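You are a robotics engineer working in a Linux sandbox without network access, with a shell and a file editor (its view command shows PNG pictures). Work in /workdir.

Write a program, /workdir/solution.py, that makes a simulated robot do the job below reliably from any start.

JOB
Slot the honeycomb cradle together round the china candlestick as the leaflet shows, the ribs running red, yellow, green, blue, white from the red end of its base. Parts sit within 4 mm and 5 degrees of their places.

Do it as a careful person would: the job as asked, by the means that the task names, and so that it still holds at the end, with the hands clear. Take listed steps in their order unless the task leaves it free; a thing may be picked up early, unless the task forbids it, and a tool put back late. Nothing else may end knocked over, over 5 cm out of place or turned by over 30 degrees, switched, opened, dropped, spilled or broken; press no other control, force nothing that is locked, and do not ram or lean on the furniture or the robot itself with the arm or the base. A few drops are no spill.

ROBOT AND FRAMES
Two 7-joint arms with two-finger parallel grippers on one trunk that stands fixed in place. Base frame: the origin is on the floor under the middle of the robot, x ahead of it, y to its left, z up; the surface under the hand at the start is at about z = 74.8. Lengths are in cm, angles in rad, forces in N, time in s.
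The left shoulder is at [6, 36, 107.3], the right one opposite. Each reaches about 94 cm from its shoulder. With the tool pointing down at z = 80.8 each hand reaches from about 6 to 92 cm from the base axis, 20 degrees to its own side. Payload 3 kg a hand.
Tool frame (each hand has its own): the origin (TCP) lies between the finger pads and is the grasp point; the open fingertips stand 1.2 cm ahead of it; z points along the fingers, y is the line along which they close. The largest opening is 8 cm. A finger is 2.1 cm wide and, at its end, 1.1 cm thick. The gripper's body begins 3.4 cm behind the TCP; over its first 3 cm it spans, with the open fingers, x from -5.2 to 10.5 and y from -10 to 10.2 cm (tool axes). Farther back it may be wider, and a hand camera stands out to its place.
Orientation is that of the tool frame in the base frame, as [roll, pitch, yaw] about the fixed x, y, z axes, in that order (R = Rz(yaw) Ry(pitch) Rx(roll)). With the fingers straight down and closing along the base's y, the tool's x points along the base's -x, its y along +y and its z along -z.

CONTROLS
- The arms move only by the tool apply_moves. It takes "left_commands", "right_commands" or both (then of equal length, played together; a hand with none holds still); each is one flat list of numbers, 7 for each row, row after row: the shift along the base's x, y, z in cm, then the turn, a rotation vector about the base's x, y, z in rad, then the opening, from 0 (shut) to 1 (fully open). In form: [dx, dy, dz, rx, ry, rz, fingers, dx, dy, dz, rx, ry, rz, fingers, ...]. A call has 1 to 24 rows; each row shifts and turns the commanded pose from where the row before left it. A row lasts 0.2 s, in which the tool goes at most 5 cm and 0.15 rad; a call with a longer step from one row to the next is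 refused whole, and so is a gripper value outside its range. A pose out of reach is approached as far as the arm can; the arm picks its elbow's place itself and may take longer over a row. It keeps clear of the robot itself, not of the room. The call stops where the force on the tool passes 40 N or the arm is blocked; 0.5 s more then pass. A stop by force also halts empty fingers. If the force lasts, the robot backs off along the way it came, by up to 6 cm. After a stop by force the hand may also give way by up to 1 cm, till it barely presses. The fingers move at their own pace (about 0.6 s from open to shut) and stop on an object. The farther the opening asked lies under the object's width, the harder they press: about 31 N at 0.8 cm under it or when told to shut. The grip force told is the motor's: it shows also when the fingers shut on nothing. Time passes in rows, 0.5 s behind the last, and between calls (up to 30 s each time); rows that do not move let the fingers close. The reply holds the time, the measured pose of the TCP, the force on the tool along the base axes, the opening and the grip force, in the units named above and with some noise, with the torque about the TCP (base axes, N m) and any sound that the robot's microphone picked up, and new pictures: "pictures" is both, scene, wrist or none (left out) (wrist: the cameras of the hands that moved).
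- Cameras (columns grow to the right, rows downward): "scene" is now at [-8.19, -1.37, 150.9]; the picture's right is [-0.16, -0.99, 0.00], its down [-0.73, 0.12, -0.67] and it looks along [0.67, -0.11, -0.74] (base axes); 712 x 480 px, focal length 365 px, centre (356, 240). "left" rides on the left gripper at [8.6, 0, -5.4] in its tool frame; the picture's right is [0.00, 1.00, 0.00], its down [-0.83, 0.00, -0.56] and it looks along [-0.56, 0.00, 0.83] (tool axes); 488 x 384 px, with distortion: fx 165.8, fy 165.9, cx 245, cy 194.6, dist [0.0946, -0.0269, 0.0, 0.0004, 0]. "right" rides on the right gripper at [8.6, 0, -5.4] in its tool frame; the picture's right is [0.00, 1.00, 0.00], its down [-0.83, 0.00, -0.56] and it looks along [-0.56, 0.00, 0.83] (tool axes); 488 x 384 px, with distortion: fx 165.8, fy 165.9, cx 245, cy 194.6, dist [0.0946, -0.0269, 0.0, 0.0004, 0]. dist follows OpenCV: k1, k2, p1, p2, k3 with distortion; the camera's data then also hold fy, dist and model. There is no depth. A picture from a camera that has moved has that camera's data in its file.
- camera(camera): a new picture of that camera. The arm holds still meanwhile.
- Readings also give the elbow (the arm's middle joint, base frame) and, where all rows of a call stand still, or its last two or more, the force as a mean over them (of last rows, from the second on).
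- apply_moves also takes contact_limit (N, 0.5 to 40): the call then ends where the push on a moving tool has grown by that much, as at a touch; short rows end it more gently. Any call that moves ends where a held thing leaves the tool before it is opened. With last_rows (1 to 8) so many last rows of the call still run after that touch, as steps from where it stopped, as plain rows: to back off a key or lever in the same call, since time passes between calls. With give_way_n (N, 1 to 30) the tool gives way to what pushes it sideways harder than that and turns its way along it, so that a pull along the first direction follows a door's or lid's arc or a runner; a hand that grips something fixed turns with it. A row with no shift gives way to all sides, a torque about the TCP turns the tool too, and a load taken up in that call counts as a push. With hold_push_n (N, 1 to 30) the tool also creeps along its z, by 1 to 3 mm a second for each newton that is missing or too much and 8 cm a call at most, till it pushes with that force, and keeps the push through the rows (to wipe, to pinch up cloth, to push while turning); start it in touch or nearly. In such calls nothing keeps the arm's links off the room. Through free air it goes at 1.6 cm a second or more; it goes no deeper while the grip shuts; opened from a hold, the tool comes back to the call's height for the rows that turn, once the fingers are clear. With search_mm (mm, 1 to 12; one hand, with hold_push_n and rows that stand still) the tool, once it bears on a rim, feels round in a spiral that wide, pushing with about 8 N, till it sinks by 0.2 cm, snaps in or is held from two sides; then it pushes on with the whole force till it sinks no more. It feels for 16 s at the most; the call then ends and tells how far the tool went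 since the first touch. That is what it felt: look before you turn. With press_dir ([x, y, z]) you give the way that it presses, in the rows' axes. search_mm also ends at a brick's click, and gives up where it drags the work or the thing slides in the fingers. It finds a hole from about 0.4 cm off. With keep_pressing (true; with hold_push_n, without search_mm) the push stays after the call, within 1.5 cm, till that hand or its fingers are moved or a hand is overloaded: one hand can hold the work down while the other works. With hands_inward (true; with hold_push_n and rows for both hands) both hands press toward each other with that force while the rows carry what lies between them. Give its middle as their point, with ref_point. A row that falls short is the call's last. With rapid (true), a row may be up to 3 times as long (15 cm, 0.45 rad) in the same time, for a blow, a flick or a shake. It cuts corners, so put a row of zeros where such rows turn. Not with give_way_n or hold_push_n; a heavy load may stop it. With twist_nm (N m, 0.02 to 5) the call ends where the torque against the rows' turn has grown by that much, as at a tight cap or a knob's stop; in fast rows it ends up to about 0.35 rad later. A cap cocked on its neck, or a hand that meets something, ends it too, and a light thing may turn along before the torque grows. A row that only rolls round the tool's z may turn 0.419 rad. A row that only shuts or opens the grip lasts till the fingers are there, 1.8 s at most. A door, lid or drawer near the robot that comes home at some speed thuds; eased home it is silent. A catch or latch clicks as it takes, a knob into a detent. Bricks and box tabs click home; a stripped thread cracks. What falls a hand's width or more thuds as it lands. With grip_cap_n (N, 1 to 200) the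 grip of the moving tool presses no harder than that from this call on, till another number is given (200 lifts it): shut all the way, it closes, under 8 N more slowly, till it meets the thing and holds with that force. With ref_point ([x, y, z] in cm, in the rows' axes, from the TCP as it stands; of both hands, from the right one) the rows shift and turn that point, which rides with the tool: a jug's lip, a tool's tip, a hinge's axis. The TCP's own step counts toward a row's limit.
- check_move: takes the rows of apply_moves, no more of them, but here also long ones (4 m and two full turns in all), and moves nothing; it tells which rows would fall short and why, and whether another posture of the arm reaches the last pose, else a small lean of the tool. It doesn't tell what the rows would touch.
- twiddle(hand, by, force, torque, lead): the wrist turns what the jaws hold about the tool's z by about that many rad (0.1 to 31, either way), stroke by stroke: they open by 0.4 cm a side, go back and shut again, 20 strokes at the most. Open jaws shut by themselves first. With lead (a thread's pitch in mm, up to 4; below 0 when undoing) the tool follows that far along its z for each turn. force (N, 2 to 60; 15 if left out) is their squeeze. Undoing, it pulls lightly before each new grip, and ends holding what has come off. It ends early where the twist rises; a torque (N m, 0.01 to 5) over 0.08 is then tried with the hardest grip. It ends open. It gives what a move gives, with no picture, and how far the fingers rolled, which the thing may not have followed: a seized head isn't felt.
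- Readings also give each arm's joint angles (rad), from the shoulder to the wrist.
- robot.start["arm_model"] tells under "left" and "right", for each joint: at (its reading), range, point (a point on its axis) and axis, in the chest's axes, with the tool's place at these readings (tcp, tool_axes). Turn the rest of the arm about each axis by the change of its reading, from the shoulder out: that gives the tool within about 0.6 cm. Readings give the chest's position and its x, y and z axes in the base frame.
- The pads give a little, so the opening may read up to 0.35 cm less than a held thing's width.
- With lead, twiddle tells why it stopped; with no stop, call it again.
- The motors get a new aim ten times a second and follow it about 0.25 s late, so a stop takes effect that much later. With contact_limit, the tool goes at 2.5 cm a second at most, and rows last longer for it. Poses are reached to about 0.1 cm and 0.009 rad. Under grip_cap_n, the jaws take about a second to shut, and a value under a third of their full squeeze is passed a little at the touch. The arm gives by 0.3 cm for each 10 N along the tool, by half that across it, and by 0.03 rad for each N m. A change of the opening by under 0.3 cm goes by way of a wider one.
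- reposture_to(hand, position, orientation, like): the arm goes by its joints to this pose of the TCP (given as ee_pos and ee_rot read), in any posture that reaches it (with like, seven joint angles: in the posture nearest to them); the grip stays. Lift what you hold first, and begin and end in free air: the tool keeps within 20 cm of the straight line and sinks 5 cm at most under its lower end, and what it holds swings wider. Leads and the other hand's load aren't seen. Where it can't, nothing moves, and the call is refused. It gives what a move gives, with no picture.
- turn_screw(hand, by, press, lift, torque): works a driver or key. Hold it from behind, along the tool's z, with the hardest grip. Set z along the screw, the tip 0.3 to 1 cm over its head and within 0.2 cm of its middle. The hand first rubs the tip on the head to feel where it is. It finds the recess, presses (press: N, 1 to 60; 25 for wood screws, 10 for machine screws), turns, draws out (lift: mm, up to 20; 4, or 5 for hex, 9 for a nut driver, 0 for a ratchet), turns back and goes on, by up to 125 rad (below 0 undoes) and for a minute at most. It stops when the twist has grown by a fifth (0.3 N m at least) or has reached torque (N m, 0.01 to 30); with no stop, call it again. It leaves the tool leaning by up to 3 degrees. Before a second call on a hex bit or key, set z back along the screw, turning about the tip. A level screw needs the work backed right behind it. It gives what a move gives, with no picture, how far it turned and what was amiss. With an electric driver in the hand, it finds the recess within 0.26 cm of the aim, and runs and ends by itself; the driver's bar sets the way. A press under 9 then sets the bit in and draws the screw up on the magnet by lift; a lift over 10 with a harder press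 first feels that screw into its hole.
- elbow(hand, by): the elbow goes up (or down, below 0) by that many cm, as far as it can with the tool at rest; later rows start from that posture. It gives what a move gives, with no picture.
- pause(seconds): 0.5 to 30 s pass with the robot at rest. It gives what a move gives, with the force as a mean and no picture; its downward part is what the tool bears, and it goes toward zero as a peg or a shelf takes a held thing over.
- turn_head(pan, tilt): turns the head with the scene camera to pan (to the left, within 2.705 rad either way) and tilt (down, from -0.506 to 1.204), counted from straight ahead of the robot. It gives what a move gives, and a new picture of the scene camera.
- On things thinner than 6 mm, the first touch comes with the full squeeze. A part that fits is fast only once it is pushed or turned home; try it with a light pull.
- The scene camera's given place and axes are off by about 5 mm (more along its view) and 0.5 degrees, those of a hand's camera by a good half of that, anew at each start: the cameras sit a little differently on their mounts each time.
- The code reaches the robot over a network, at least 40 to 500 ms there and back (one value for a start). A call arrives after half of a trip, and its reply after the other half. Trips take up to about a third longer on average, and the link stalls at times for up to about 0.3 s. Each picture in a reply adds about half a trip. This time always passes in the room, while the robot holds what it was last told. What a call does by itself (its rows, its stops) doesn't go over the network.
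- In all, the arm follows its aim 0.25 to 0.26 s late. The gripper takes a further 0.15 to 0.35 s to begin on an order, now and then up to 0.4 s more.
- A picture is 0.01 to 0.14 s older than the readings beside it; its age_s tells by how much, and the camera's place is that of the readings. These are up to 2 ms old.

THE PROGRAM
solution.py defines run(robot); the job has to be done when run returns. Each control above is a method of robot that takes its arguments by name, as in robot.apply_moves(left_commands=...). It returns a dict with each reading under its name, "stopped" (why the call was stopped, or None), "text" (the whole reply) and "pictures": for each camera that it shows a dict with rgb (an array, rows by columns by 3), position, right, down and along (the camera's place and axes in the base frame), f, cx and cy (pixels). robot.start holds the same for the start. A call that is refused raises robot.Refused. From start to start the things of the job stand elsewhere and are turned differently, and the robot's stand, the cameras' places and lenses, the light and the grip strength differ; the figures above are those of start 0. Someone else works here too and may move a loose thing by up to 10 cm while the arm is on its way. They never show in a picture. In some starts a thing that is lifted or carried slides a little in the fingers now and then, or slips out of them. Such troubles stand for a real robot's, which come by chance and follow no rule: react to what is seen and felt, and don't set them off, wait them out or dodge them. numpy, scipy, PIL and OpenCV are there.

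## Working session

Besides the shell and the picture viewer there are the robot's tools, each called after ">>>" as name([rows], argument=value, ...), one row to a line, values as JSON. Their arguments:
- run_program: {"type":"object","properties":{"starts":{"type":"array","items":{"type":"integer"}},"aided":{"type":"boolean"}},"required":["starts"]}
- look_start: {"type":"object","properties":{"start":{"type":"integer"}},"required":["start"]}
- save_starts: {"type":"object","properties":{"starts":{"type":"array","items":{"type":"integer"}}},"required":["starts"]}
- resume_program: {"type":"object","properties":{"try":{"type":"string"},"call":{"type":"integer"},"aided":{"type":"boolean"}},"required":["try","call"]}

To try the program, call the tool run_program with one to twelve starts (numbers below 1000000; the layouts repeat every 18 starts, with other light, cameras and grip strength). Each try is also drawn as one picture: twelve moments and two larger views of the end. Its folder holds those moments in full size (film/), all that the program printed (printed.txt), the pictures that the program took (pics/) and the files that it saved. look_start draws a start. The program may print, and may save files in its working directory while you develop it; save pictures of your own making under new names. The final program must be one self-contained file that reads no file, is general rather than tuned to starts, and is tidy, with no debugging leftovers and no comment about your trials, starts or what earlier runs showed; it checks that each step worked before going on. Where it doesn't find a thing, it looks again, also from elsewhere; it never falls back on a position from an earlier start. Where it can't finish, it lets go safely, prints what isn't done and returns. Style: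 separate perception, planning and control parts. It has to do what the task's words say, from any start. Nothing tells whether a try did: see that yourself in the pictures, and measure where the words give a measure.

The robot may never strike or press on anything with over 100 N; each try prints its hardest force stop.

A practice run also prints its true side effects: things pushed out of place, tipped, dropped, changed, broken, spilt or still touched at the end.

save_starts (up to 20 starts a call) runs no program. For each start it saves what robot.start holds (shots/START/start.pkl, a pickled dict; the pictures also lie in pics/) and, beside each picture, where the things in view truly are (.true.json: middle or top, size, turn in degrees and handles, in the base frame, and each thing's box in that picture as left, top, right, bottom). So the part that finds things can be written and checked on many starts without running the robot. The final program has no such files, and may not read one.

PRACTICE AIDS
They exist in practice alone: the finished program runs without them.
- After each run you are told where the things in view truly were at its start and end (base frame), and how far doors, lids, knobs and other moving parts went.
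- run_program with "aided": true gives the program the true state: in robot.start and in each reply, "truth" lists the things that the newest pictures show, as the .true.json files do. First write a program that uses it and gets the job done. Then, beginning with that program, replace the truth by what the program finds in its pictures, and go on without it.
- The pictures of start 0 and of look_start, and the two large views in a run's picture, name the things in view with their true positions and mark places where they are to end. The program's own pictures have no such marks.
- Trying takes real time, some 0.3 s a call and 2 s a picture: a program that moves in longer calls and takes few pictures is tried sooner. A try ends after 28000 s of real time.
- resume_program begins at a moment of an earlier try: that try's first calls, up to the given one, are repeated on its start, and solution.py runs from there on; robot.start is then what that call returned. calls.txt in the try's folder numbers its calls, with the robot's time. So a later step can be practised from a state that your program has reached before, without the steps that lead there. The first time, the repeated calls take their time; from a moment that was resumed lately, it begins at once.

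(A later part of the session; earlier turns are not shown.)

>>> run_program(starts=[69,70,71,72,73,74,75,76,77,78,79,80], aided=true)

```text
start 69: the program ran to its end; ended at 535 s after 328 calls; force stops 0; side effects: none; picture: runs/016_start69/film.png
truly, at the start (base frame, cm): slotted side wall middle [80.6, 21.5, 79.4], turned -90.0 degrees; slotted top rail middle [74.4, 21.5, 76.6], turned -90.0 degrees; slotted side wall middle [83.7, 21.5, 79.4], turned -90.0 degrees; slotted top rail middle [77.5, 21.5, 76.6], turned -90.0 degrees; red-taped lower rib middle [61.5, 20.7, 77.3], turned 0.0 degrees; yellow-taped lower rib middle [61.5, 30.6, 77.3], turned 0.0 degrees; green-taped lower rib middle [61.5, 17.4, 77.3], turned 0.0 degrees; blue-taped lower rib middle [61.5, 27.3, 77.3], turned 0.0 degrees; white-taped lower rib middle [61.5, 24.0, 77.3], turned 0.0 degrees; red-taped upper rib middle [61.5, -29.7, 77.4], turned 0.0 degrees; yellow-taped upper rib middle [61.5, -39.6, 77.4], turned 0.0 degrees; green-taped upper rib middle [61.5, -33.0, 77.4], turned 0.0 degrees; blue-taped upper rib middle [61.5, -26.4, 77.4], turned 0.0 degrees; white-taped upper rib middle [61.5, -36.3, 77.4], turned 0.0 degrees; china candlestick middle [76.5, -31.7, 78.3], turned -9.0 degrees; cradle base middle [63.3, -4.5, 76.3], turned -90.0 degrees
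truly, at the end (base frame, cm): slotted side wall middle [58.3, -4.5, 80.9], turned -90.0 degrees; slotted top rail middle [74.3, 21.5, 76.6], turned -90.0 degrees; slotted side wall middle [68.3, -4.5, 80.9], turned -90.0 degrees; slotted top rail middle [77.5, 21.5, 76.6], turned -90.0 degrees; red-taped lower rib middle [63.4, 4.6, 78.8], turned 0.0 degrees; yellow-taped lower rib middle [63.4, 0.0, 78.8], turned 0.0 degrees; green-taped lower rib middle [63.3, -4.5, 78.8], turned 0.0 degrees; blue-taped lower rib middle [62.3, 9.1, 79.0], turned -81.0 degrees; white-taped lower rib middle [61.5, 24.0, 77.3], turned 0.0 degrees; red-taped upper rib middle [61.5, -29.7, 77.4], turned 0.0 degrees; yellow-taped upper rib middle [62.4, -23.2, 76.6], turned 0.0 degrees; green-taped upper rib middle [61.5, -33.0, 77.4], turned 0.0 degrees; blue-taped upper rib middle [61.5, -26.4, 77.4], turned 0.0 degrees; white-taped upper rib middle [61.5, -36.3, 77.4], turned 0.0 degrees; china candlestick middle [76.5, -31.7, 78.3], turned -9.0 degrees
[] ['Stopped: drops only.  Not in place: blue lower rib, white lower rib, candlestick, red upper rib, yellow upper rib, green upper rib, blue upper rib, white upper rib, top rail, top rail\n'] 328 calls 319 s cpu

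start 70: the program ran to its end; ended at 703 s after 389 calls; force stops 0; side effects: none; picture: runs/016_start70/film.png
truly, at the start (base frame, cm): slotted side wall middle [85.6, 26.5, 79.4], turned -90.0 degrees; slotted top rail middle [79.4, 26.5, 76.6], turned -90.0 degrees; slotted side wall middle [88.7, 26.5, 79.4], turned -90.0 degrees; slotted top rail middle [82.5, 26.5, 76.6], turned -90.0 degrees; red-taped lower rib middle [66.5, 25.7, 77.3], turned 0.0 degrees; yellow-taped lower rib middle [66.5, 35.6, 77.3], turned 0.0 degrees; green-taped lower rib middle [66.5, 22.4, 77.3], turned 0.0 degrees; blue-taped lower rib middle [66.5, 32.3, 77.3], turned 0.0 degrees; white-taped lower rib middle [66.5, 29.0, 77.3], turned 0.0 degrees; red-taped upper rib middle [66.5, -24.7, 77.4], turned 0.0 degrees; yellow-taped upper rib middle [66.5, -34.6, 77.4], turned 0.0 degrees; green-taped upper rib middle [66.5, -28.0, 77.4], turned 0.0 degrees; blue-taped upper rib middle [66.5, -21.4, 77.4], turned 0.0 degrees; white-taped upper rib middle [66.5, -31.3, 77.4], turned 0.0 degrees; china candlestick middle [81.5, -26.7, 78.3], turned -9.0 degrees; cradle base middle [68.3, 0.5, 76.3], turned -90.0 degrees
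truly, at the end (base frame, cm): slotted side wall middle [63.3, 0.4, 80.9], turned -90.0 degrees; slotted top rail middle [69.0, 9.5, 80.1], turned -94.0 degrees; slotted side wall middle [73.4, 0.4, 80.9], turned -90.0 degrees; slotted top rail middle [82.5, 26.5, 76.6], turned -90.0 degrees; red-taped lower rib middle [68.3, 9.4, 78.8], turned 0.0 degrees; yellow-taped lower rib middle [68.3, 4.9, 78.8], turned 0.0 degrees; green-taped lower rib middle [68.3, 0.4, 78.8], turned 0.0 degrees; blue-taped lower rib middle [68.4, -4.1, 78.8], turned 180.0 degrees; white-taped lower rib middle [69.2, -4.8, 86.7], turned -170.0 degrees; red-taped upper rib middle [66.5, -24.7, 77.4], turned 0.0 degrees; yellow-taped upper rib middle [66.5, -34.6, 77.4], turned 0.0 degrees; green-taped upper rib middle [67.8, -7.2, 88.1], turned 0.0 degrees; blue-taped upper rib middle [66.5, -21.4, 77.4], turned 0.0 degrees; white-taped upper rib middle [66.5, -31.3, 77.4], turned 0.0 degrees; china candlestick middle [81.5, -26.7, 78.3], turned -9.0 degrees
[] ['Stopped: drops only.  Not in place: white lower rib, candlestick, red upper rib, yellow upper rib, green upper rib, blue upper rib, white upper rib, top rail, top rail\n'] 389 calls 302 s cpu

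start 71: the program ran to its end; ended at 435 s after 269 calls; force stops 0; side effects: none; picture: runs/016_start71/film.png
truly, at the start (base frame, cm): slotted side wall middle [75.5, 26.5, 79.4], turned -90.0 degrees; slotted top rail middle [69.3, 26.5, 76.6], turned -90.0 degrees; slotted side wall middle [78.6, 26.5, 79.4], turned -90.0 degrees; slotted top rail middle [72.4, 26.5, 76.6], turned -90.0 degrees; red-taped lower rib middle [56.5, 25.7, 77.3], turned 0.0 degrees; yellow-taped lower rib middle [56.5, 35.6, 77.3], turned 0.0 degrees; green-taped lower rib middle [56.5, 22.4, 77.3], turned 0.0 degrees; blue-taped lower rib middle [56.5, 32.3, 77.3], turned 0.0 degrees; white-taped lower rib middle [56.5, 29.0, 77.3], turned 0.0 degrees; red-taped upper rib middle [56.5, -24.7, 77.4], turned 0.0 degrees; yellow-taped upper rib middle [56.5, -34.6, 77.4], turned 0.0 degrees; green-taped upper rib middle [56.5, -28.0, 77.4], turned 0.0 degrees; blue-taped upper rib middle [56.5, -21.4, 77.4], turned 0.0 degrees; white-taped upper rib middle [56.5, -31.3, 77.4], turned 0.0 degrees; china candlestick middle [71.5, -26.7, 78.3], turned -9.0 degrees; cradle base middle [58.3, 0.5, 76.3], turned -90.0 degrees
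truly, at the end (base frame, cm): slotted side wall middle [53.3, 0.4, 80.9], turned -90.0 degrees; slotted top rail middle [69.4, 26.7, 76.6], turned -90.0 degrees; slotted side wall middle [63.3, 0.5, 80.9], turned -90.0 degrees; slotted top rail middle [72.4, 26.5, 76.6], turned -90.0 degrees; red-taped lower rib middle [58.3, 9.4, 78.8], turned 0.0 degrees; yellow-taped lower rib middle [56.8, 38.6, 75.6], turned 0.0 degrees; green-taped lower rib middle [56.5, 22.4, 77.3], turned 0.0 degrees; blue-taped lower rib middle [56.5, 32.3, 77.3], turned 0.0 degrees; white-taped lower rib middle [56.5, 29.0, 77.3], turned 0.0 degrees; red-taped upper rib middle [56.5, -24.7, 77.4], turned 0.0 degrees; yellow-taped upper rib middle [56.5, -34.6, 77.4], turned 0.0 degrees; green-taped upper rib middle [56.5, -27.8, 77.4], turned 0.0 degrees; blue-taped upper rib middle [56.5, -21.4, 77.4], turned 0.0 degrees; white-taped upper rib middle [56.8, -30.0, 77.8], turned 0.0 degrees; china candlestick middle [71.5, -26.7, 78.3], turned -9.0 degrees
[] ['Stopped: drops only.  Not in place: yellow lower rib, green lower rib, blue lower rib, white lower rib, candlestick, red upper rib, yellow upper rib, green upper rib, blue upper rib, white upper rib, '] 269 calls 319 s cpu

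start 72: the program ran to its end; ended at 785 s after 443 calls; force stops 0; side effects: none; picture: runs/016_start72/film.png
truly, at the start (base frame, cm): slotted side wall middle [75.5, 16.5, 79.4], turned -90.0 degrees; slotted top rail middle [89.9, 11.2, 75.8], turned 107.0 degrees; slotted side wall middle [78.6, 16.5, 79.4], turned -90.0 degrees; slotted top rail middle [72.4, 16.5, 76.6], turned -90.0 degrees; red-taped lower rib middle [56.5, 15.7, 77.3], turned 0.0 degrees; yellow-taped lower rib middle [56.5, 25.6, 77.3], turned 0.0 degrees; green-taped lower rib middle [56.5, 12.4, 77.3], turned 0.0 degrees; blue-taped lower rib middle [56.5, 22.3, 77.3], turned 0.0 degrees; white-taped lower rib middle [56.5, 19.0, 77.3], turned 0.0 degrees; red-taped upper rib middle [56.5, -34.7, 77.4], turned 0.0 degrees; yellow-taped upper rib middle [56.5, -44.6, 77.4], turned 0.0 degrees; green-taped upper rib middle [56.5, -38.0, 77.4], turned 0.0 degrees; blue-taped upper rib middle [56.5, -31.4, 77.4], turned 0.0 degrees; white-taped upper rib middle [56.5, -41.3, 77.4], turned 0.0 degrees; china candlestick middle [71.5, -36.7, 78.3], turned -9.0 degrees; cradle base middle [58.3, -9.5, 76.3], turned -90.0 degrees
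truly, at the end (base frame, cm): slotted side wall middle [53.4, -9.5, 80.9], turned -90.0 degrees; slotted top rail middle [89.9, 11.2, 75.8], turned 107.0 degrees; slotted side wall middle [63.4, -9.5, 80.9], turned -90.0 degrees; slotted top rail middle [61.1, -0.2, 87.2], turned -95.0 degrees; red-taped lower rib middle [58.4, -0.5, 78.8], turned 0.0 degrees; yellow-taped lower rib middle [58.4, -5.0, 78.8], turned 0.0 degrees; green-taped lower rib middle [58.4, -9.5, 78.8], turned -180.0 degrees; blue-taped lower rib middle [58.4, -14.0, 78.8], turned 180.0 degrees; white-taped lower rib middle [58.4, -18.5, 78.8], turned 180.0 degrees; red-taped upper rib middle [58.3, -0.5, 83.9], turned 0.0 degrees; yellow-taped upper rib middle [58.3, -5.0, 83.9], turned 0.0 degrees; green-taped upper rib middle [58.5, -9.5, 83.9], turned 0.0 degrees; blue-taped upper rib middle [57.7, -17.9, 86.0], turned 0.0 degrees; white-taped upper rib middle [56.5, -41.3, 77.4], turned 0.0 degrees; china candlestick middle [58.4, -9.8, 81.3], turned -8.0 degrees
[] ['Stopped: drops only.  Not in place: blue upper rib, white upper rib, top rail, top rail\n'] 443 calls 350 s cpu

start 73: the program ran to its end; ended at 757 s after 431 calls; force stops 0; side effects: none; picture: runs/016_start73/film.png
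truly, at the start (base frame, cm): slotted side wall middle [85.6, 11.5, 79.4], turned -90.0 degrees; slotted top rail middle [79.4, 11.5, 76.6], turned -90.0 degrees; slotted side wall middle [88.7, 11.5, 79.4], turned -90.0 degrees; slotted top rail middle [82.5, 11.5, 76.6], turned -90.0 degrees; red-taped lower rib middle [66.5, 10.7, 77.3], turned 0.0 degrees; yellow-taped lower rib middle [66.5, 20.6, 77.3], turned 0.0 degrees; green-taped lower rib middle [66.5, 7.4, 77.3], turned 0.0 degrees; blue-taped lower rib middle [66.5, 17.3, 77.3], turned 0.0 degrees; white-taped lower rib middle [66.5, 14.0, 77.3], turned 0.0 degrees; red-taped upper rib middle [66.5, -39.7, 77.4], turned 0.0 degrees; yellow-taped upper rib middle [66.5, -49.6, 77.4], turned 0.0 degrees; green-taped upper rib middle [66.5, -43.0, 77.4], turned 0.0 degrees; blue-taped upper rib middle [66.5, -36.4, 77.4], turned 0.0 degrees; white-taped upper rib middle [66.5, -46.3, 77.4], turned 0.0 degrees; china candlestick middle [81.5, -41.7, 78.3], turned -9.0 degrees; cradle base middle [68.3, -14.5, 76.3], turned -90.0 degrees
truly, at the end (base frame, cm): slotted side wall middle [63.4, -14.4, 80.9], turned -90.0 degrees; slotted top rail middle [78.0, 11.7, 76.5], turned -89.0 degrees; slotted side wall middle [73.4, -14.4, 80.9], turned -90.0 degrees; slotted top rail middle [82.5, 11.5, 76.6], turned -90.0 degrees; red-taped lower rib middle [68.4, -5.5, 78.8], turned 0.0 degrees; yellow-taped lower rib middle [68.4, -10.0, 78.8], turned 0.0 degrees; green-taped lower rib middle [68.4, -14.5, 78.8], turned 0.0 degrees; blue-taped lower rib middle [68.4, -19.0, 78.8], turned 0.0 degrees; white-taped lower rib middle [68.4, -23.5, 78.8], turned 0.0 degrees; red-taped upper rib middle [68.5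, -5.5, 83.9], turned 0.0 degrees; yellow-taped upper rib middle [68.5, -10.0, 83.9], turned 0.0 degrees; green-taped upper rib middle [68.4, -14.4, 83.9], turned 0.0 degrees; blue-taped upper rib middle [67.4, -31.3, 75.8], turned 0.0 degrees; white-taped upper rib middle [66.5, -46.3, 77.4], turned 0.0 degrees; china candlestick middle [68.4, -14.7, 81.2], turned -4.0 degrees
[] ['Stopped: drops only.  Not in place: blue upper rib, white upper rib, top rail, top rail\n'] 431 calls 320 s cpu

start 74: the program ran to its end; ended at 490 s after 292 calls; force stops 0; side effects: none; picture: runs/016_start74/film.png
truly, at the start (base frame, cm): slotted side wall middle [80.6, 16.5, 79.4], turned -90.0 degrees; slotted top rail middle [74.4, 16.5, 76.6], turned -90.0 degrees; slotted side wall middle [83.7, 16.5, 79.4], turned -90.0 degrees; slotted top rail middle [77.5, 16.5, 76.6], turned -90.0 degrees; red-taped lower rib middle [61.5, 15.7, 77.3], turned 0.0 degrees; yellow-taped lower rib middle [61.5, 25.6, 77.3], turned 0.0 degrees; green-taped lower rib middle [61.5, 12.4, 77.3], turned 0.0 degrees; blue-taped lower rib middle [61.5, 22.3, 77.3], turned 0.0 degrees; white-taped lower rib middle [61.5, 19.0, 77.3], turned 0.0 degrees; red-taped upper rib middle [61.5, -34.7, 77.4], turned 0.0 degrees; yellow-taped upper rib middle [61.5, -44.6, 77.4], turned 0.0 degrees; green-taped upper rib middle [61.5, -38.0, 77.4], turned 0.0 degrees; blue-taped upper rib middle [61.5, -31.4, 77.4], turned 0.0 degrees; white-taped upper rib middle [61.5, -41.3, 77.4], turned 0.0 degrees; china candlestick middle [76.5, -36.7, 78.3], turned -9.0 degrees; cradle base middle [63.3, -9.5, 76.3], turned -90.0 degrees
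truly, at the end (base frame, cm): slotted side wall middle [58.4, -9.4, 80.9], turned -90.0 degrees; slotted top rail middle [74.3, 16.7, 76.6], turned -90.0 degrees; slotted side wall middle [68.4, -9.4, 80.9], turned -90.0 degrees; slotted top rail middle [77.6, 16.5, 76.6], turned -90.0 degrees; red-taped lower rib middle [63.5, -0.4, 78.8], turned 0.0 degrees; yellow-taped lower rib middle [61.5, 23.1, 78.2], turned 0.0 degrees; green-taped lower rib middle [61.5, 12.4, 77.3], turned 0.0 degrees; blue-taped lower rib middle [61.5, 21.9, 77.3], turned 0.0 degrees; white-taped lower rib middle [61.5, 19.0, 77.3], turned 0.0 degrees; red-taped upper rib middle [61.5, -34.7, 77.4], turned 0.0 degrees; yellow-taped upper rib middle [61.5, -45.0, 77.4], turned 0.0 degrees; green-taped upper rib middle [61.5, -38.0, 77.4], turned 0.0 degrees; blue-taped upper rib middle [61.5, -31.4, 77.4], turned 0.0 degrees; white-taped upper rib middle [61.5, -42.8, 77.6], turned 0.0 degrees; china candlestick middle [76.5, -36.7, 78.3], turned -9.0 degrees
[('pick_up', 'side wall')] ['Stopped: drops only.  Not in place: yellow lower rib, green lower rib, blue lower rib, white lower rib, candlestick, red upper rib, yellow upper rib, green upper rib, blue upper rib, white upper rib, '] 292 calls 280 s cpu

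start 75: the program ran to its end; ended at 696 s after 386 calls; force stops 0; side effects: none; picture: runs/016_start75/film.png
truly, at the start (base frame, cm): slotted side wall middle [75.5, 26.5, 79.4], turned -90.0 degrees; slotted top rail middle [74.5, 0.7, 75.8], turned 74.0 degrees; slotted side wall middle [78.6, 26.5, 79.4], turned -90.0 degrees; slotted top rail middle [60.9, 39.9, 75.8], turned -174.0 degrees; red-taped lower rib middle [56.5, 25.7, 77.3], turned 0.0 degrees; yellow-taped lower rib middle [56.5, 35.6, 77.3], turned 0.0 degrees; green-taped lower rib middle [56.5, 22.4, 77.3], turned 0.0 degrees; blue-taped lower rib middle [56.5, 32.3, 77.3], turned 0.0 degrees; white-taped lower rib middle [56.5, 29.0, 77.3], turned 0.0 degrees; red-taped upper rib middle [56.5, -24.7, 77.4], turned 0.0 degrees; yellow-taped upper rib middle [56.5, -34.6, 77.4], turned 0.0 degrees; green-taped upper rib middle [56.5, -28.0, 77.4], turned 0.0 degrees; blue-taped upper rib middle [56.5, -21.4, 77.4], turned 0.0 degrees; white-taped upper rib middle [56.5, -31.3, 77.4], turned 0.0 degrees; china candlestick middle [71.5, -26.7, 78.3], turned -9.0 degrees; cradle base middle [58.3, 0.5, 76.3], turned -90.0 degrees
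truly, at the end (base frame, cm): slotted side wall middle [53.3, 0.5, 80.9], turned -90.0 degrees; slotted top rail middle [74.5, 0.7, 75.8], turned 74.0 degrees; slotted side wall middle [63.3, 0.5, 80.9], turned -90.0 degrees; slotted top rail middle [58.2, 6.8, 80.6], turned 90.0 degrees; red-taped lower rib middle [58.3, 9.6, 78.8], turned 0.0 degrees; yellow-taped lower rib middle [58.4, 5.1, 78.8], turned 0.0 degrees; green-taped lower rib middle [58.3, 0.5, 78.8], turned 0.0 degrees; blue-taped lower rib middle [55.6, 34.2, 76.5], turned 0.0 degrees; white-taped lower rib middle [56.5, 29.0, 77.3], turned 0.0 degrees; red-taped upper rib middle [56.5, -24.7, 77.4], turned 0.0 degrees; yellow-taped upper rib middle [57.7, -8.0, 87.2], turned 0.0 degrees; green-taped upper rib middle [56.5, -28.0, 77.4], turned 0.0 degrees; blue-taped upper rib middle [56.5, -21.4, 77.4], turned 0.0 degrees; white-taped upper rib middle [56.5, -31.3, 77.4], turned 0.0 degrees; china candlestick middle [71.5, -26.7, 78.3], turned -9.0 degrees
[] ['Stopped: drops only.  Not in place: blue lower rib, white lower rib, candlestick, red upper rib, yellow upper rib, green upper rib, blue upper rib, white upper rib, top rail, top rail\n'] 386 calls 343 s cpu

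start 76: the program ran to its end; ended at 649 s after 356 calls; force stops 0; side effects: none; picture: runs/016_start76/film.png
truly, at the start (base frame, cm): slotted side wall middle [85.5, 21.5, 79.4], turned -90.0 degrees; slotted top rail middle [79.3, 21.5, 76.6], turned -90.0 degrees; slotted side wall middle [88.6, 21.5, 79.4], turned -90.0 degrees; slotted top rail middle [82.4, 21.5, 76.6], turned -90.0 degrees; red-taped lower rib middle [66.5, 20.7, 77.3], turned 0.0 degrees; yellow-taped lower rib middle [66.5, 30.6, 77.3], turned 0.0 degrees; green-taped lower rib middle [66.5, 17.4, 77.3], turned 0.0 degrees; blue-taped lower rib middle [66.5, 27.3, 77.3], turned 0.0 degrees; white-taped lower rib middle [66.5, 24.0, 77.3], turned 0.0 degrees; red-taped upper rib middle [66.5, -29.7, 77.4], turned 0.0 degrees; yellow-taped upper rib middle [66.5, -39.6, 77.4], turned 0.0 degrees; green-taped upper rib middle [66.5, -33.0, 77.4], turned 0.0 degrees; blue-taped upper rib middle [66.5, -26.4, 77.4], turned 0.0 degrees; white-taped upper rib middle [66.5, -36.3, 77.4], turned 0.0 degrees; china candlestick middle [81.5, -31.7, 78.3], turned -9.0 degrees; cradle base middle [68.3, -4.5, 76.3], turned -90.0 degrees
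truly, at the end (base frame, cm): slotted side wall middle [63.4, -4.5, 80.9], turned -90.0 degrees; slotted top rail middle [76.2, 21.6, 75.9], turned -88.0 degrees; slotted side wall middle [73.4, -4.4, 80.9], turned -90.0 degrees; slotted top rail middle [82.5, 21.5, 76.6], turned -90.0 degrees; red-taped lower rib middle [68.4, 4.5, 78.8], turned 0.0 degrees; yellow-taped lower rib middle [68.4, 0.1, 78.8], turned 0.0 degrees; green-taped lower rib middle [68.4, -4.5, 78.8], turned 0.0 degrees; blue-taped lower rib middle [68.4, -9.0, 78.8], turned 0.0 degrees; white-taped lower rib middle [68.3, 5.5, 86.0], turned 2.0 degrees; red-taped upper rib middle [66.5, -29.7, 77.4], turned 0.0 degrees; yellow-taped upper rib middle [66.5, -39.6, 77.4], turned 0.0 degrees; green-taped upper rib middle [68.9, -10.7, 88.1], turned 0.0 degrees; blue-taped upper rib middle [66.5, -26.4, 77.4], turned 0.0 degrees; white-taped upper rib middle [66.5, -36.3, 77.4], turned 0.0 degrees; china candlestick middle [81.5, -31.7, 78.3], turned -9.0 degrees
[] ['Stopped: drops only.  Not in place: white lower rib, candlestick, red upper rib, yellow upper rib, green upper rib, blue upper rib, white upper rib, top rail, top rail\n'] 356 calls 286 s cpu

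start 77: the program ran to its end; ended at 591 s after 329 calls; force stops 0; side effects: none; picture: runs/016_start77/film.png
truly, at the start (base frame, cm): slotted side wall middle [75.5, 16.5, 79.4], turned -90.0 degrees; slotted top rail middle [69.3, 16.5, 76.6], turned -90.0 degrees; slotted side wall middle [78.6, 16.5, 79.4], turned -90.0 degrees; slotted top rail middle [72.4, 16.5, 76.6], turned -90.0 degrees; red-taped lower rib middle [56.5, 15.7, 77.3], turned 0.0 degrees; yellow-taped lower rib middle [56.5, 25.6, 77.3], turned 0.0 degrees; green-taped lower rib middle [56.5, 12.4, 77.3], turned 0.0 degrees; blue-taped lower rib middle [56.5, 22.3, 77.3], turned 0.0 degrees; white-taped lower rib middle [56.5, 19.0, 77.3], turned 0.0 degrees; red-taped upper rib middle [56.5, -34.7, 77.4], turned 0.0 degrees; yellow-taped upper rib middle [56.5, -44.6, 77.4], turned 0.0 degrees; green-taped upper rib middle [56.5, -38.0, 77.4], turned 0.0 degrees; blue-taped upper rib middle [56.5, -31.4, 77.4], turned 0.0 degrees; white-taped upper rib middle [56.5, -41.3, 77.4], turned 0.0 degrees; china candlestick middle [71.5, -36.7, 78.3], turned -9.0 degrees; cradle base middle [58.3, -9.5, 76.3], turned -90.0 degrees
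truly, at the end (base frame, cm): slotted side wall middle [53.3, -9.5, 80.9], turned -90.0 degrees; slotted top rail middle [70.4, 16.4, 76.7], turned -90.0 degrees; slotted side wall middle [63.3, -9.5, 80.9], turned -90.0 degrees; slotted top rail middle [72.7, 16.5, 76.7], turned -90.0 degrees; red-taped lower rib middle [58.4, -0.5, 78.8], turned 0.0 degrees; yellow-taped lower rib middle [58.4, -5.0, 78.8], turned 0.0 degrees; green-taped lower rib middle [58.3, -9.5, 78.8], turned -180.0 degrees; blue-taped lower rib middle [56.8, 22.4, 77.3], turned 0.0 degrees; white-taped lower rib middle [56.5, 19.0, 77.3], turned 0.0 degrees; red-taped upper rib middle [56.5, -34.7, 77.4], turned 0.0 degrees; yellow-taped upper rib middle [57.4, -27.0, 75.6], turned 0.0 degrees; green-taped upper rib middle [56.5, -38.0, 77.4], turned 0.0 degrees; blue-taped upper rib middle [56.5, -31.4, 77.4], turned 0.0 degrees; white-taped upper rib middle [56.5, -41.3, 77.4], turned 0.0 degrees; china candlestick middle [71.5, -36.7, 78.3], turned -9.0 degrees
[] ['Stopped: drops only.  Not in place: blue lower rib, white lower rib, candlestick, red upper rib, yellow upper rib, green upper rib, blue upper rib, white upper rib, top rail, top rail\n'] 329 calls 364 s cpu

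start 78: the program ran to its end; ended at 711 s after 362 calls; force stops 0; side effects: none; picture: runs/016_start78/film.png
truly, at the start (base frame, cm): slotted side wall middle [80.6, 26.5, 79.4], turned -90.0 degrees; slotted top rail middle [74.4, 26.5, 76.6], turned -90.0 degrees; slotted side wall middle [83.7, 26.5, 79.4], turned -90.0 degrees; slotted top rail middle [78.8, -0.1, 75.8], turned -91.0 degrees; red-taped lower rib middle [61.5, 25.7, 77.3], turned 0.0 degrees; yellow-taped lower rib middle [61.5, 35.6, 77.3], turned 0.0 degrees; green-taped lower rib middle [61.5, 22.4, 77.3], turned 0.0 degrees; blue-taped lower rib middle [61.5, 32.3, 77.3], turned 0.0 degrees; white-taped lower rib middle [61.5, 29.0, 77.3], turned 0.0 degrees; red-taped upper rib middle [61.5, -24.7, 77.4], turned 0.0 degrees; yellow-taped upper rib middle [61.5, -34.6, 77.4], turned 0.0 degrees; green-taped upper rib middle [61.5, -28.0, 77.4], turned 0.0 degrees; blue-taped upper rib middle [61.5, -21.4, 77.4], turned 0.0 degrees; white-taped upper rib middle [61.5, -31.3, 77.4], turned 0.0 degrees; china candlestick middle [76.5, -26.7, 78.3], turned -9.0 degrees; cradle base middle [63.3, 0.5, 76.3], turned -90.0 degrees
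truly, at the end (base frame, cm): slotted side wall middle [58.3, 0.5, 80.9], turned -90.0 degrees; slotted top rail middle [74.4, 26.5, 76.6], turned -90.0 degrees; slotted side wall middle [68.3, 0.5, 80.9], turned -90.0 degrees; slotted top rail middle [51.0, 25.8, 75.8], turned 90.0 degrees; red-taped lower rib middle [63.3, 9.5, 78.8], turned 180.0 degrees; yellow-taped lower rib middle [63.3, 5.0, 78.8], turned 0.0 degrees; green-taped lower rib middle [63.3, 0.5, 78.8], turned 0.0 degrees; blue-taped lower rib middle [63.3, -4.0, 78.8], turned 180.0 degrees; white-taped lower rib middle [60.5, 24.5, 78.5], turned -46.0 degrees; red-taped upper rib middle [61.5, -24.7, 77.4], turned 0.0 degrees; yellow-taped upper rib middle [61.5, -34.6, 77.4], turned 0.0 degrees; green-taped upper rib middle [61.7, -28.0, 77.4], turned 1.0 degrees; blue-taped upper rib middle [61.5, -21.4, 77.4], turned 0.0 degrees; white-taped upper rib middle [61.5, -31.3, 77.4], turned 0.0 degrees; china candlestick middle [76.5, -26.7, 78.3], turned -9.0 degrees
[('pick_up', 'top rail')] ['Stopped: drops only.  Not in place: white lower rib, candlestick, red upper rib, yellow upper rib, green upper rib, blue upper rib, white upper rib, top rail, top rail\n'] 362 calls 344 s cpu

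start 79: the program ran to its end; ended at 695 s after 399 calls; force stops 0; side effects: none; picture: runs/016_start79/film.png
truly, at the start (base frame, cm): slotted side wall middle [85.5, 16.5, 79.4], turned -90.0 degrees; slotted top rail middle [79.3, 16.5, 76.6], turned -90.0 degrees; slotted side wall middle [88.6, 16.5, 79.4], turned -90.0 degrees; slotted top rail middle [82.4, 16.5, 76.6], turned -90.0 degrees; red-taped lower rib middle [66.5, 15.7, 77.3], turned 0.0 degrees; yellow-taped lower rib middle [66.5, 25.6, 77.3], turned 0.0 degrees; green-taped lower rib middle [66.5, 12.4, 77.3], turned 0.0 degrees; blue-taped lower rib middle [66.5, 22.3, 77.3], turned 0.0 degrees; white-taped lower rib middle [66.5, 19.0, 77.3], turned 0.0 degrees; red-taped upper rib middle [66.5, -34.7, 77.4], turned 0.0 degrees; yellow-taped upper rib middle [66.5, -44.6, 77.4], turned 0.0 degrees; green-taped upper rib middle [66.5, -38.0, 77.4], turned 0.0 degrees; blue-taped upper rib middle [66.5, -31.4, 77.4], turned 0.0 degrees; white-taped upper rib middle [66.5, -41.3, 77.4], turned 0.0 degrees; china candlestick middle [81.5, -36.7, 78.3], turned -9.0 degrees; cradle base middle [68.3, -9.5, 76.3], turned -90.0 degrees
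truly, at the end (base frame, cm): slotted side wall middle [63.4, -9.4, 80.9], turned -90.0 degrees; slotted top rail middle [65.1, -9.4, 81.9], turned -88.0 degrees; slotted side wall middle [73.3, -9.4, 80.9], turned -90.0 degrees; slotted top rail middle [82.4, 16.5, 76.6], turned -90.0 degrees; red-taped lower rib middle [68.4, -0.4, 78.8], turned 0.0 degrees; yellow-taped lower rib middle [68.4, -4.9, 78.8], turned 0.0 degrees; green-taped lower rib middle [68.4, -9.4, 78.8], turned 0.0 degrees; blue-taped lower rib middle [68.3, -13.9, 78.8], turned 0.0 degrees; white-taped lower rib middle [68.3, -18.4, 78.8], turned 0.0 degrees; red-taped upper rib middle [68.0, -27.1, 75.6], turned 0.0 degrees; yellow-taped upper rib middle [66.5, -44.6, 77.4], turned 0.0 degrees; green-taped upper rib middle [66.5, -38.0, 77.4], turned 0.0 degrees; blue-taped upper rib middle [66.5, -31.4, 77.4], turned 0.0 degrees; white-taped upper rib middle [66.5, -41.3, 77.4], turned 0.0 degrees; china candlestick middle [68.4, -9.7, 81.2], turned -178.0 degrees
[] ['Stopped: drops only.  Not in place: red upper rib, yellow upper rib, green upper rib, blue upper rib, white upper rib, top rail, top rail\n'] 399 calls 306 s cpu

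start 80: the program ran to its end; ended at 513 s after 302 calls; force stops 0; side effects: none; picture: runs/016_start80/film.png
truly, at the start (base frame, cm): slotted side wall middle [75.6, 16.5, 79.4], turned -90.0 degrees; slotted top rail middle [77.7, -15.3, 75.8], turned 84.0 degrees; slotted side wall middle [78.7, 16.5, 79.4], turned -90.0 degrees; slotted top rail middle [72.5, 16.5, 76.6], turned -90.0 degrees; red-taped lower rib middle [56.5, 15.7, 77.3], turned 0.0 degrees; yellow-taped lower rib middle [56.5, 25.6, 77.3], turned 0.0 degrees; green-taped lower rib middle [56.5, 12.4, 77.3], turned 0.0 degrees; blue-taped lower rib middle [56.5, 22.3, 77.3], turned 0.0 degrees; white-taped lower rib middle [56.5, 19.0, 77.3], turned 0.0 degrees; red-taped upper rib middle [56.5, -34.7, 77.4], turned 0.0 degrees; yellow-taped upper rib middle [56.5, -44.6, 77.4], turned 0.0 degrees; green-taped upper rib middle [56.5, -38.0, 77.4], turned 0.0 degrees; blue-taped upper rib middle [56.5, -31.4, 77.4], turned 0.0 degrees; white-taped upper rib middle [56.5, -41.3, 77.4], turned 0.0 degrees; china candlestick middle [71.5, -36.7, 78.3], turned -9.0 degrees; cradle base middle [58.3, -9.5, 76.3], turned -90.0 degrees
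truly, at the end (base frame, cm): slotted side wall middle [53.3, -9.5, 80.9], turned -90.0 degrees; slotted top rail middle [77.7, -15.3, 75.8], turned 84.0 degrees; slotted side wall middle [63.3, -9.5, 80.9], turned -90.0 degrees; slotted top rail middle [66.0, 11.5, 76.2], turned -89.0 degrees; red-taped lower rib middle [58.3, -0.5, 78.8], turned 0.0 degrees; yellow-taped lower rib middle [58.3, -5.0, 78.8], turned 0.0 degrees; green-taped lower rib middle [56.4, 12.3, 77.3], turned 0.0 degrees; blue-taped lower rib middle [56.3, 22.3, 77.3], turned 0.0 degrees; white-taped lower rib middle [56.5, 19.0, 77.3], turned 0.0 degrees; red-taped upper rib middle [58.0, -7.0, 88.1], turned 0.0 degrees; yellow-taped upper rib middle [56.5, -44.6, 77.4], turned 0.0 degrees; green-taped upper rib middle [56.5, -38.0, 77.4], turned 0.0 degrees; blue-taped upper rib middle [56.5, -31.4, 77.4], turned 0.0 degrees; white-taped upper rib middle [56.5, -41.3, 77.4], turned 0.0 degrees; china candlestick middle [71.5, -36.7, 78.3], turned -9.0 degrees
[] ['Stopped: drops only.  Not in place: green lower rib, blue lower rib, white lower rib, candlestick, red upper rib, yellow upper rib, green upper rib, blue upper rib, white upper rib, top rail, top rail'] 302 calls 314 s cpu
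```

```bash
cd /workdir; ls; ls src dev; wc -l src/*.py; cat dev/inject.py; ls runs | tail -15
```

```text
dev
pics
runs
shots
solution.py
src
start0
v
dev:
board.py
cal.pkl
cal0_left.npy
cal0_right.npy
cal2.pkl
cases.py
data.py
elbow.py
exp6.py
final.py
hist.py
inject.py
job7.py
job8.py
lib0.py
lib1.py
lib2.py
logshow.py
mk.sh
mkdev.sh
ortho.py
plantest.py
recorder.py
sfm.py
shelf.py
show.py
src_v10
src_v11
src_v12
src_v13
t1.py
t2.py
t3.py
t_above.py
t_along.py
t_along2.py
t_ba.py
t_base.py
t_cal.py
t_col.py
t_det.py
t_feat.py
t_feat2.py
t_gap.py
t_hand.py
t_held.py
t_held2.py
t_heldstat.py
t_lean.py
t_loc.py
t_lu.py
t_ov.py
t_prop.py
t_rim.py
t_seat.py
t_seat2.py
t_survey.py
t_white.py
tl.py
trace.py
util.py

src:
a_head.py
b_kit.py
c_perception.py
d_plan.py
e_control.py
f_job.py
  115 src/a_head.py
  240 src/b_kit.py
  521 src/c_perception.py
  291 src/d_plan.py
   99 src/e_control.py
  381 src/f_job.py
 1647 total
INJECTION='''
_rng=np.random.default_rng()
def _drop(self,part,rec):
    arms=self.arms
    taken=[o.pose for o in self.bench.parts if o.seated and o.kind==part.kind]
    goals=[p for p in [self.bench.cradle@s for s in seats(part.kind,part.colour)] if not any(np.allclose(p,q) for q in taken)]
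    plan=self.choose(part,goals)
    if plan is None or not self.confirm(part,plan) or not self.pick_up(part,plan,0.0): return
    hand=plan.hand; hover=plan.hover(TOUCH[part.kind].entry)
    way=route(hand,arms.pose(hand),hover,self.bench,arms.width(hand),part,plan.grasp)
    rows=arms._rows(hand,follow(hand,arms.pose(hand),way,3.0))
    k=int(_rng.integers(1,len(rows))); n=len(rows); rows=rows[:k+3]; w=arms.width(hand)+0.5
    for r in rows[k:]: r[6]=w/8
    arms.opening[hand]=w; arms._play(hand,rows); arms.grip(hand,w)
    last=arms.pose(hand)@inverse(plan.grasp); print('   DROP',part.name,k,'of',n,last[:3,3])
    self.bench.vacated.append(replace(part,pose=levelled(part.pose))); part.pose=None
    arms.rise(hand,8.0); old=self.bench.fixtures; self.bench.fixtures=old+[self.bench.blanket(13.0)]
    x,y,_=last[:3,3]; hand='left' if y>self.bench.cradle[1,3] else 'right'
    rec.tag='fallen'
    views=[v for dx,dy in ((-9,-8),(-9,8),(0,12),(7,8),(7,-8),(0,-12),(0,0)) for v in self.look(hand,np.array([x+dx,y+dy,self.bench.level]),27.0)]
    rec.tag=''
    self.bench.fixtures=old
    pp=lambda p:(p.kind,p.colour,None if p.pose is None else p.pose.copy(),p.seated)
    _falls.append((pp(part),last,[(v.index,v.hand,v.camera.copy(),v.tool.copy()) for v in views],[pp(o) for o in self.bench.placed()],self.bench.fixtures,[pp(o) for o in self.bench.vacated]))
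    pickle.dump(_falls,open('falls.pkl','wb'))
    print('   LANDED',[(t['name'],t['centre'],t['yaw'],t.get('tilt')) for t in rec.known if kind_of(t)==(part.kind,part.colour)][:2])
_falls=[]
def _assemble(self):
    rec=self.arms.robot
    self.survey(); self.free_rails()
    Job.inspect=lambda self,hand,part: np.eye(4)
    P=self.bench.parts
    P[:2]=sorted(P[:2],key=lambda p:p.pose[0,3]); P[-2:]=sorted(P[-2:],key=lambda p:p.pose[0,3])
    stage=int(_rng.choice([2,3,4,5,6,6,8,9,10,11,12,13]))
    for part in P[:stage]: self.fit(part)
    todo=[P[stage]]+([P[8+(stage+1)%5]] if stage<7 else [])+([P[13]] if stage<13 else [])
    for part in todo: _drop(self,part,rec)
    raise GiveUp("drops only")
Job.assemble=_assemble
'''
015_start66
015_start67
015_start68
016_start69
016_start70
016_start71
016_start72
016_start73
016_start74
016_start75
016_start76
016_start77
016_start78
016_start79
016_start80
```

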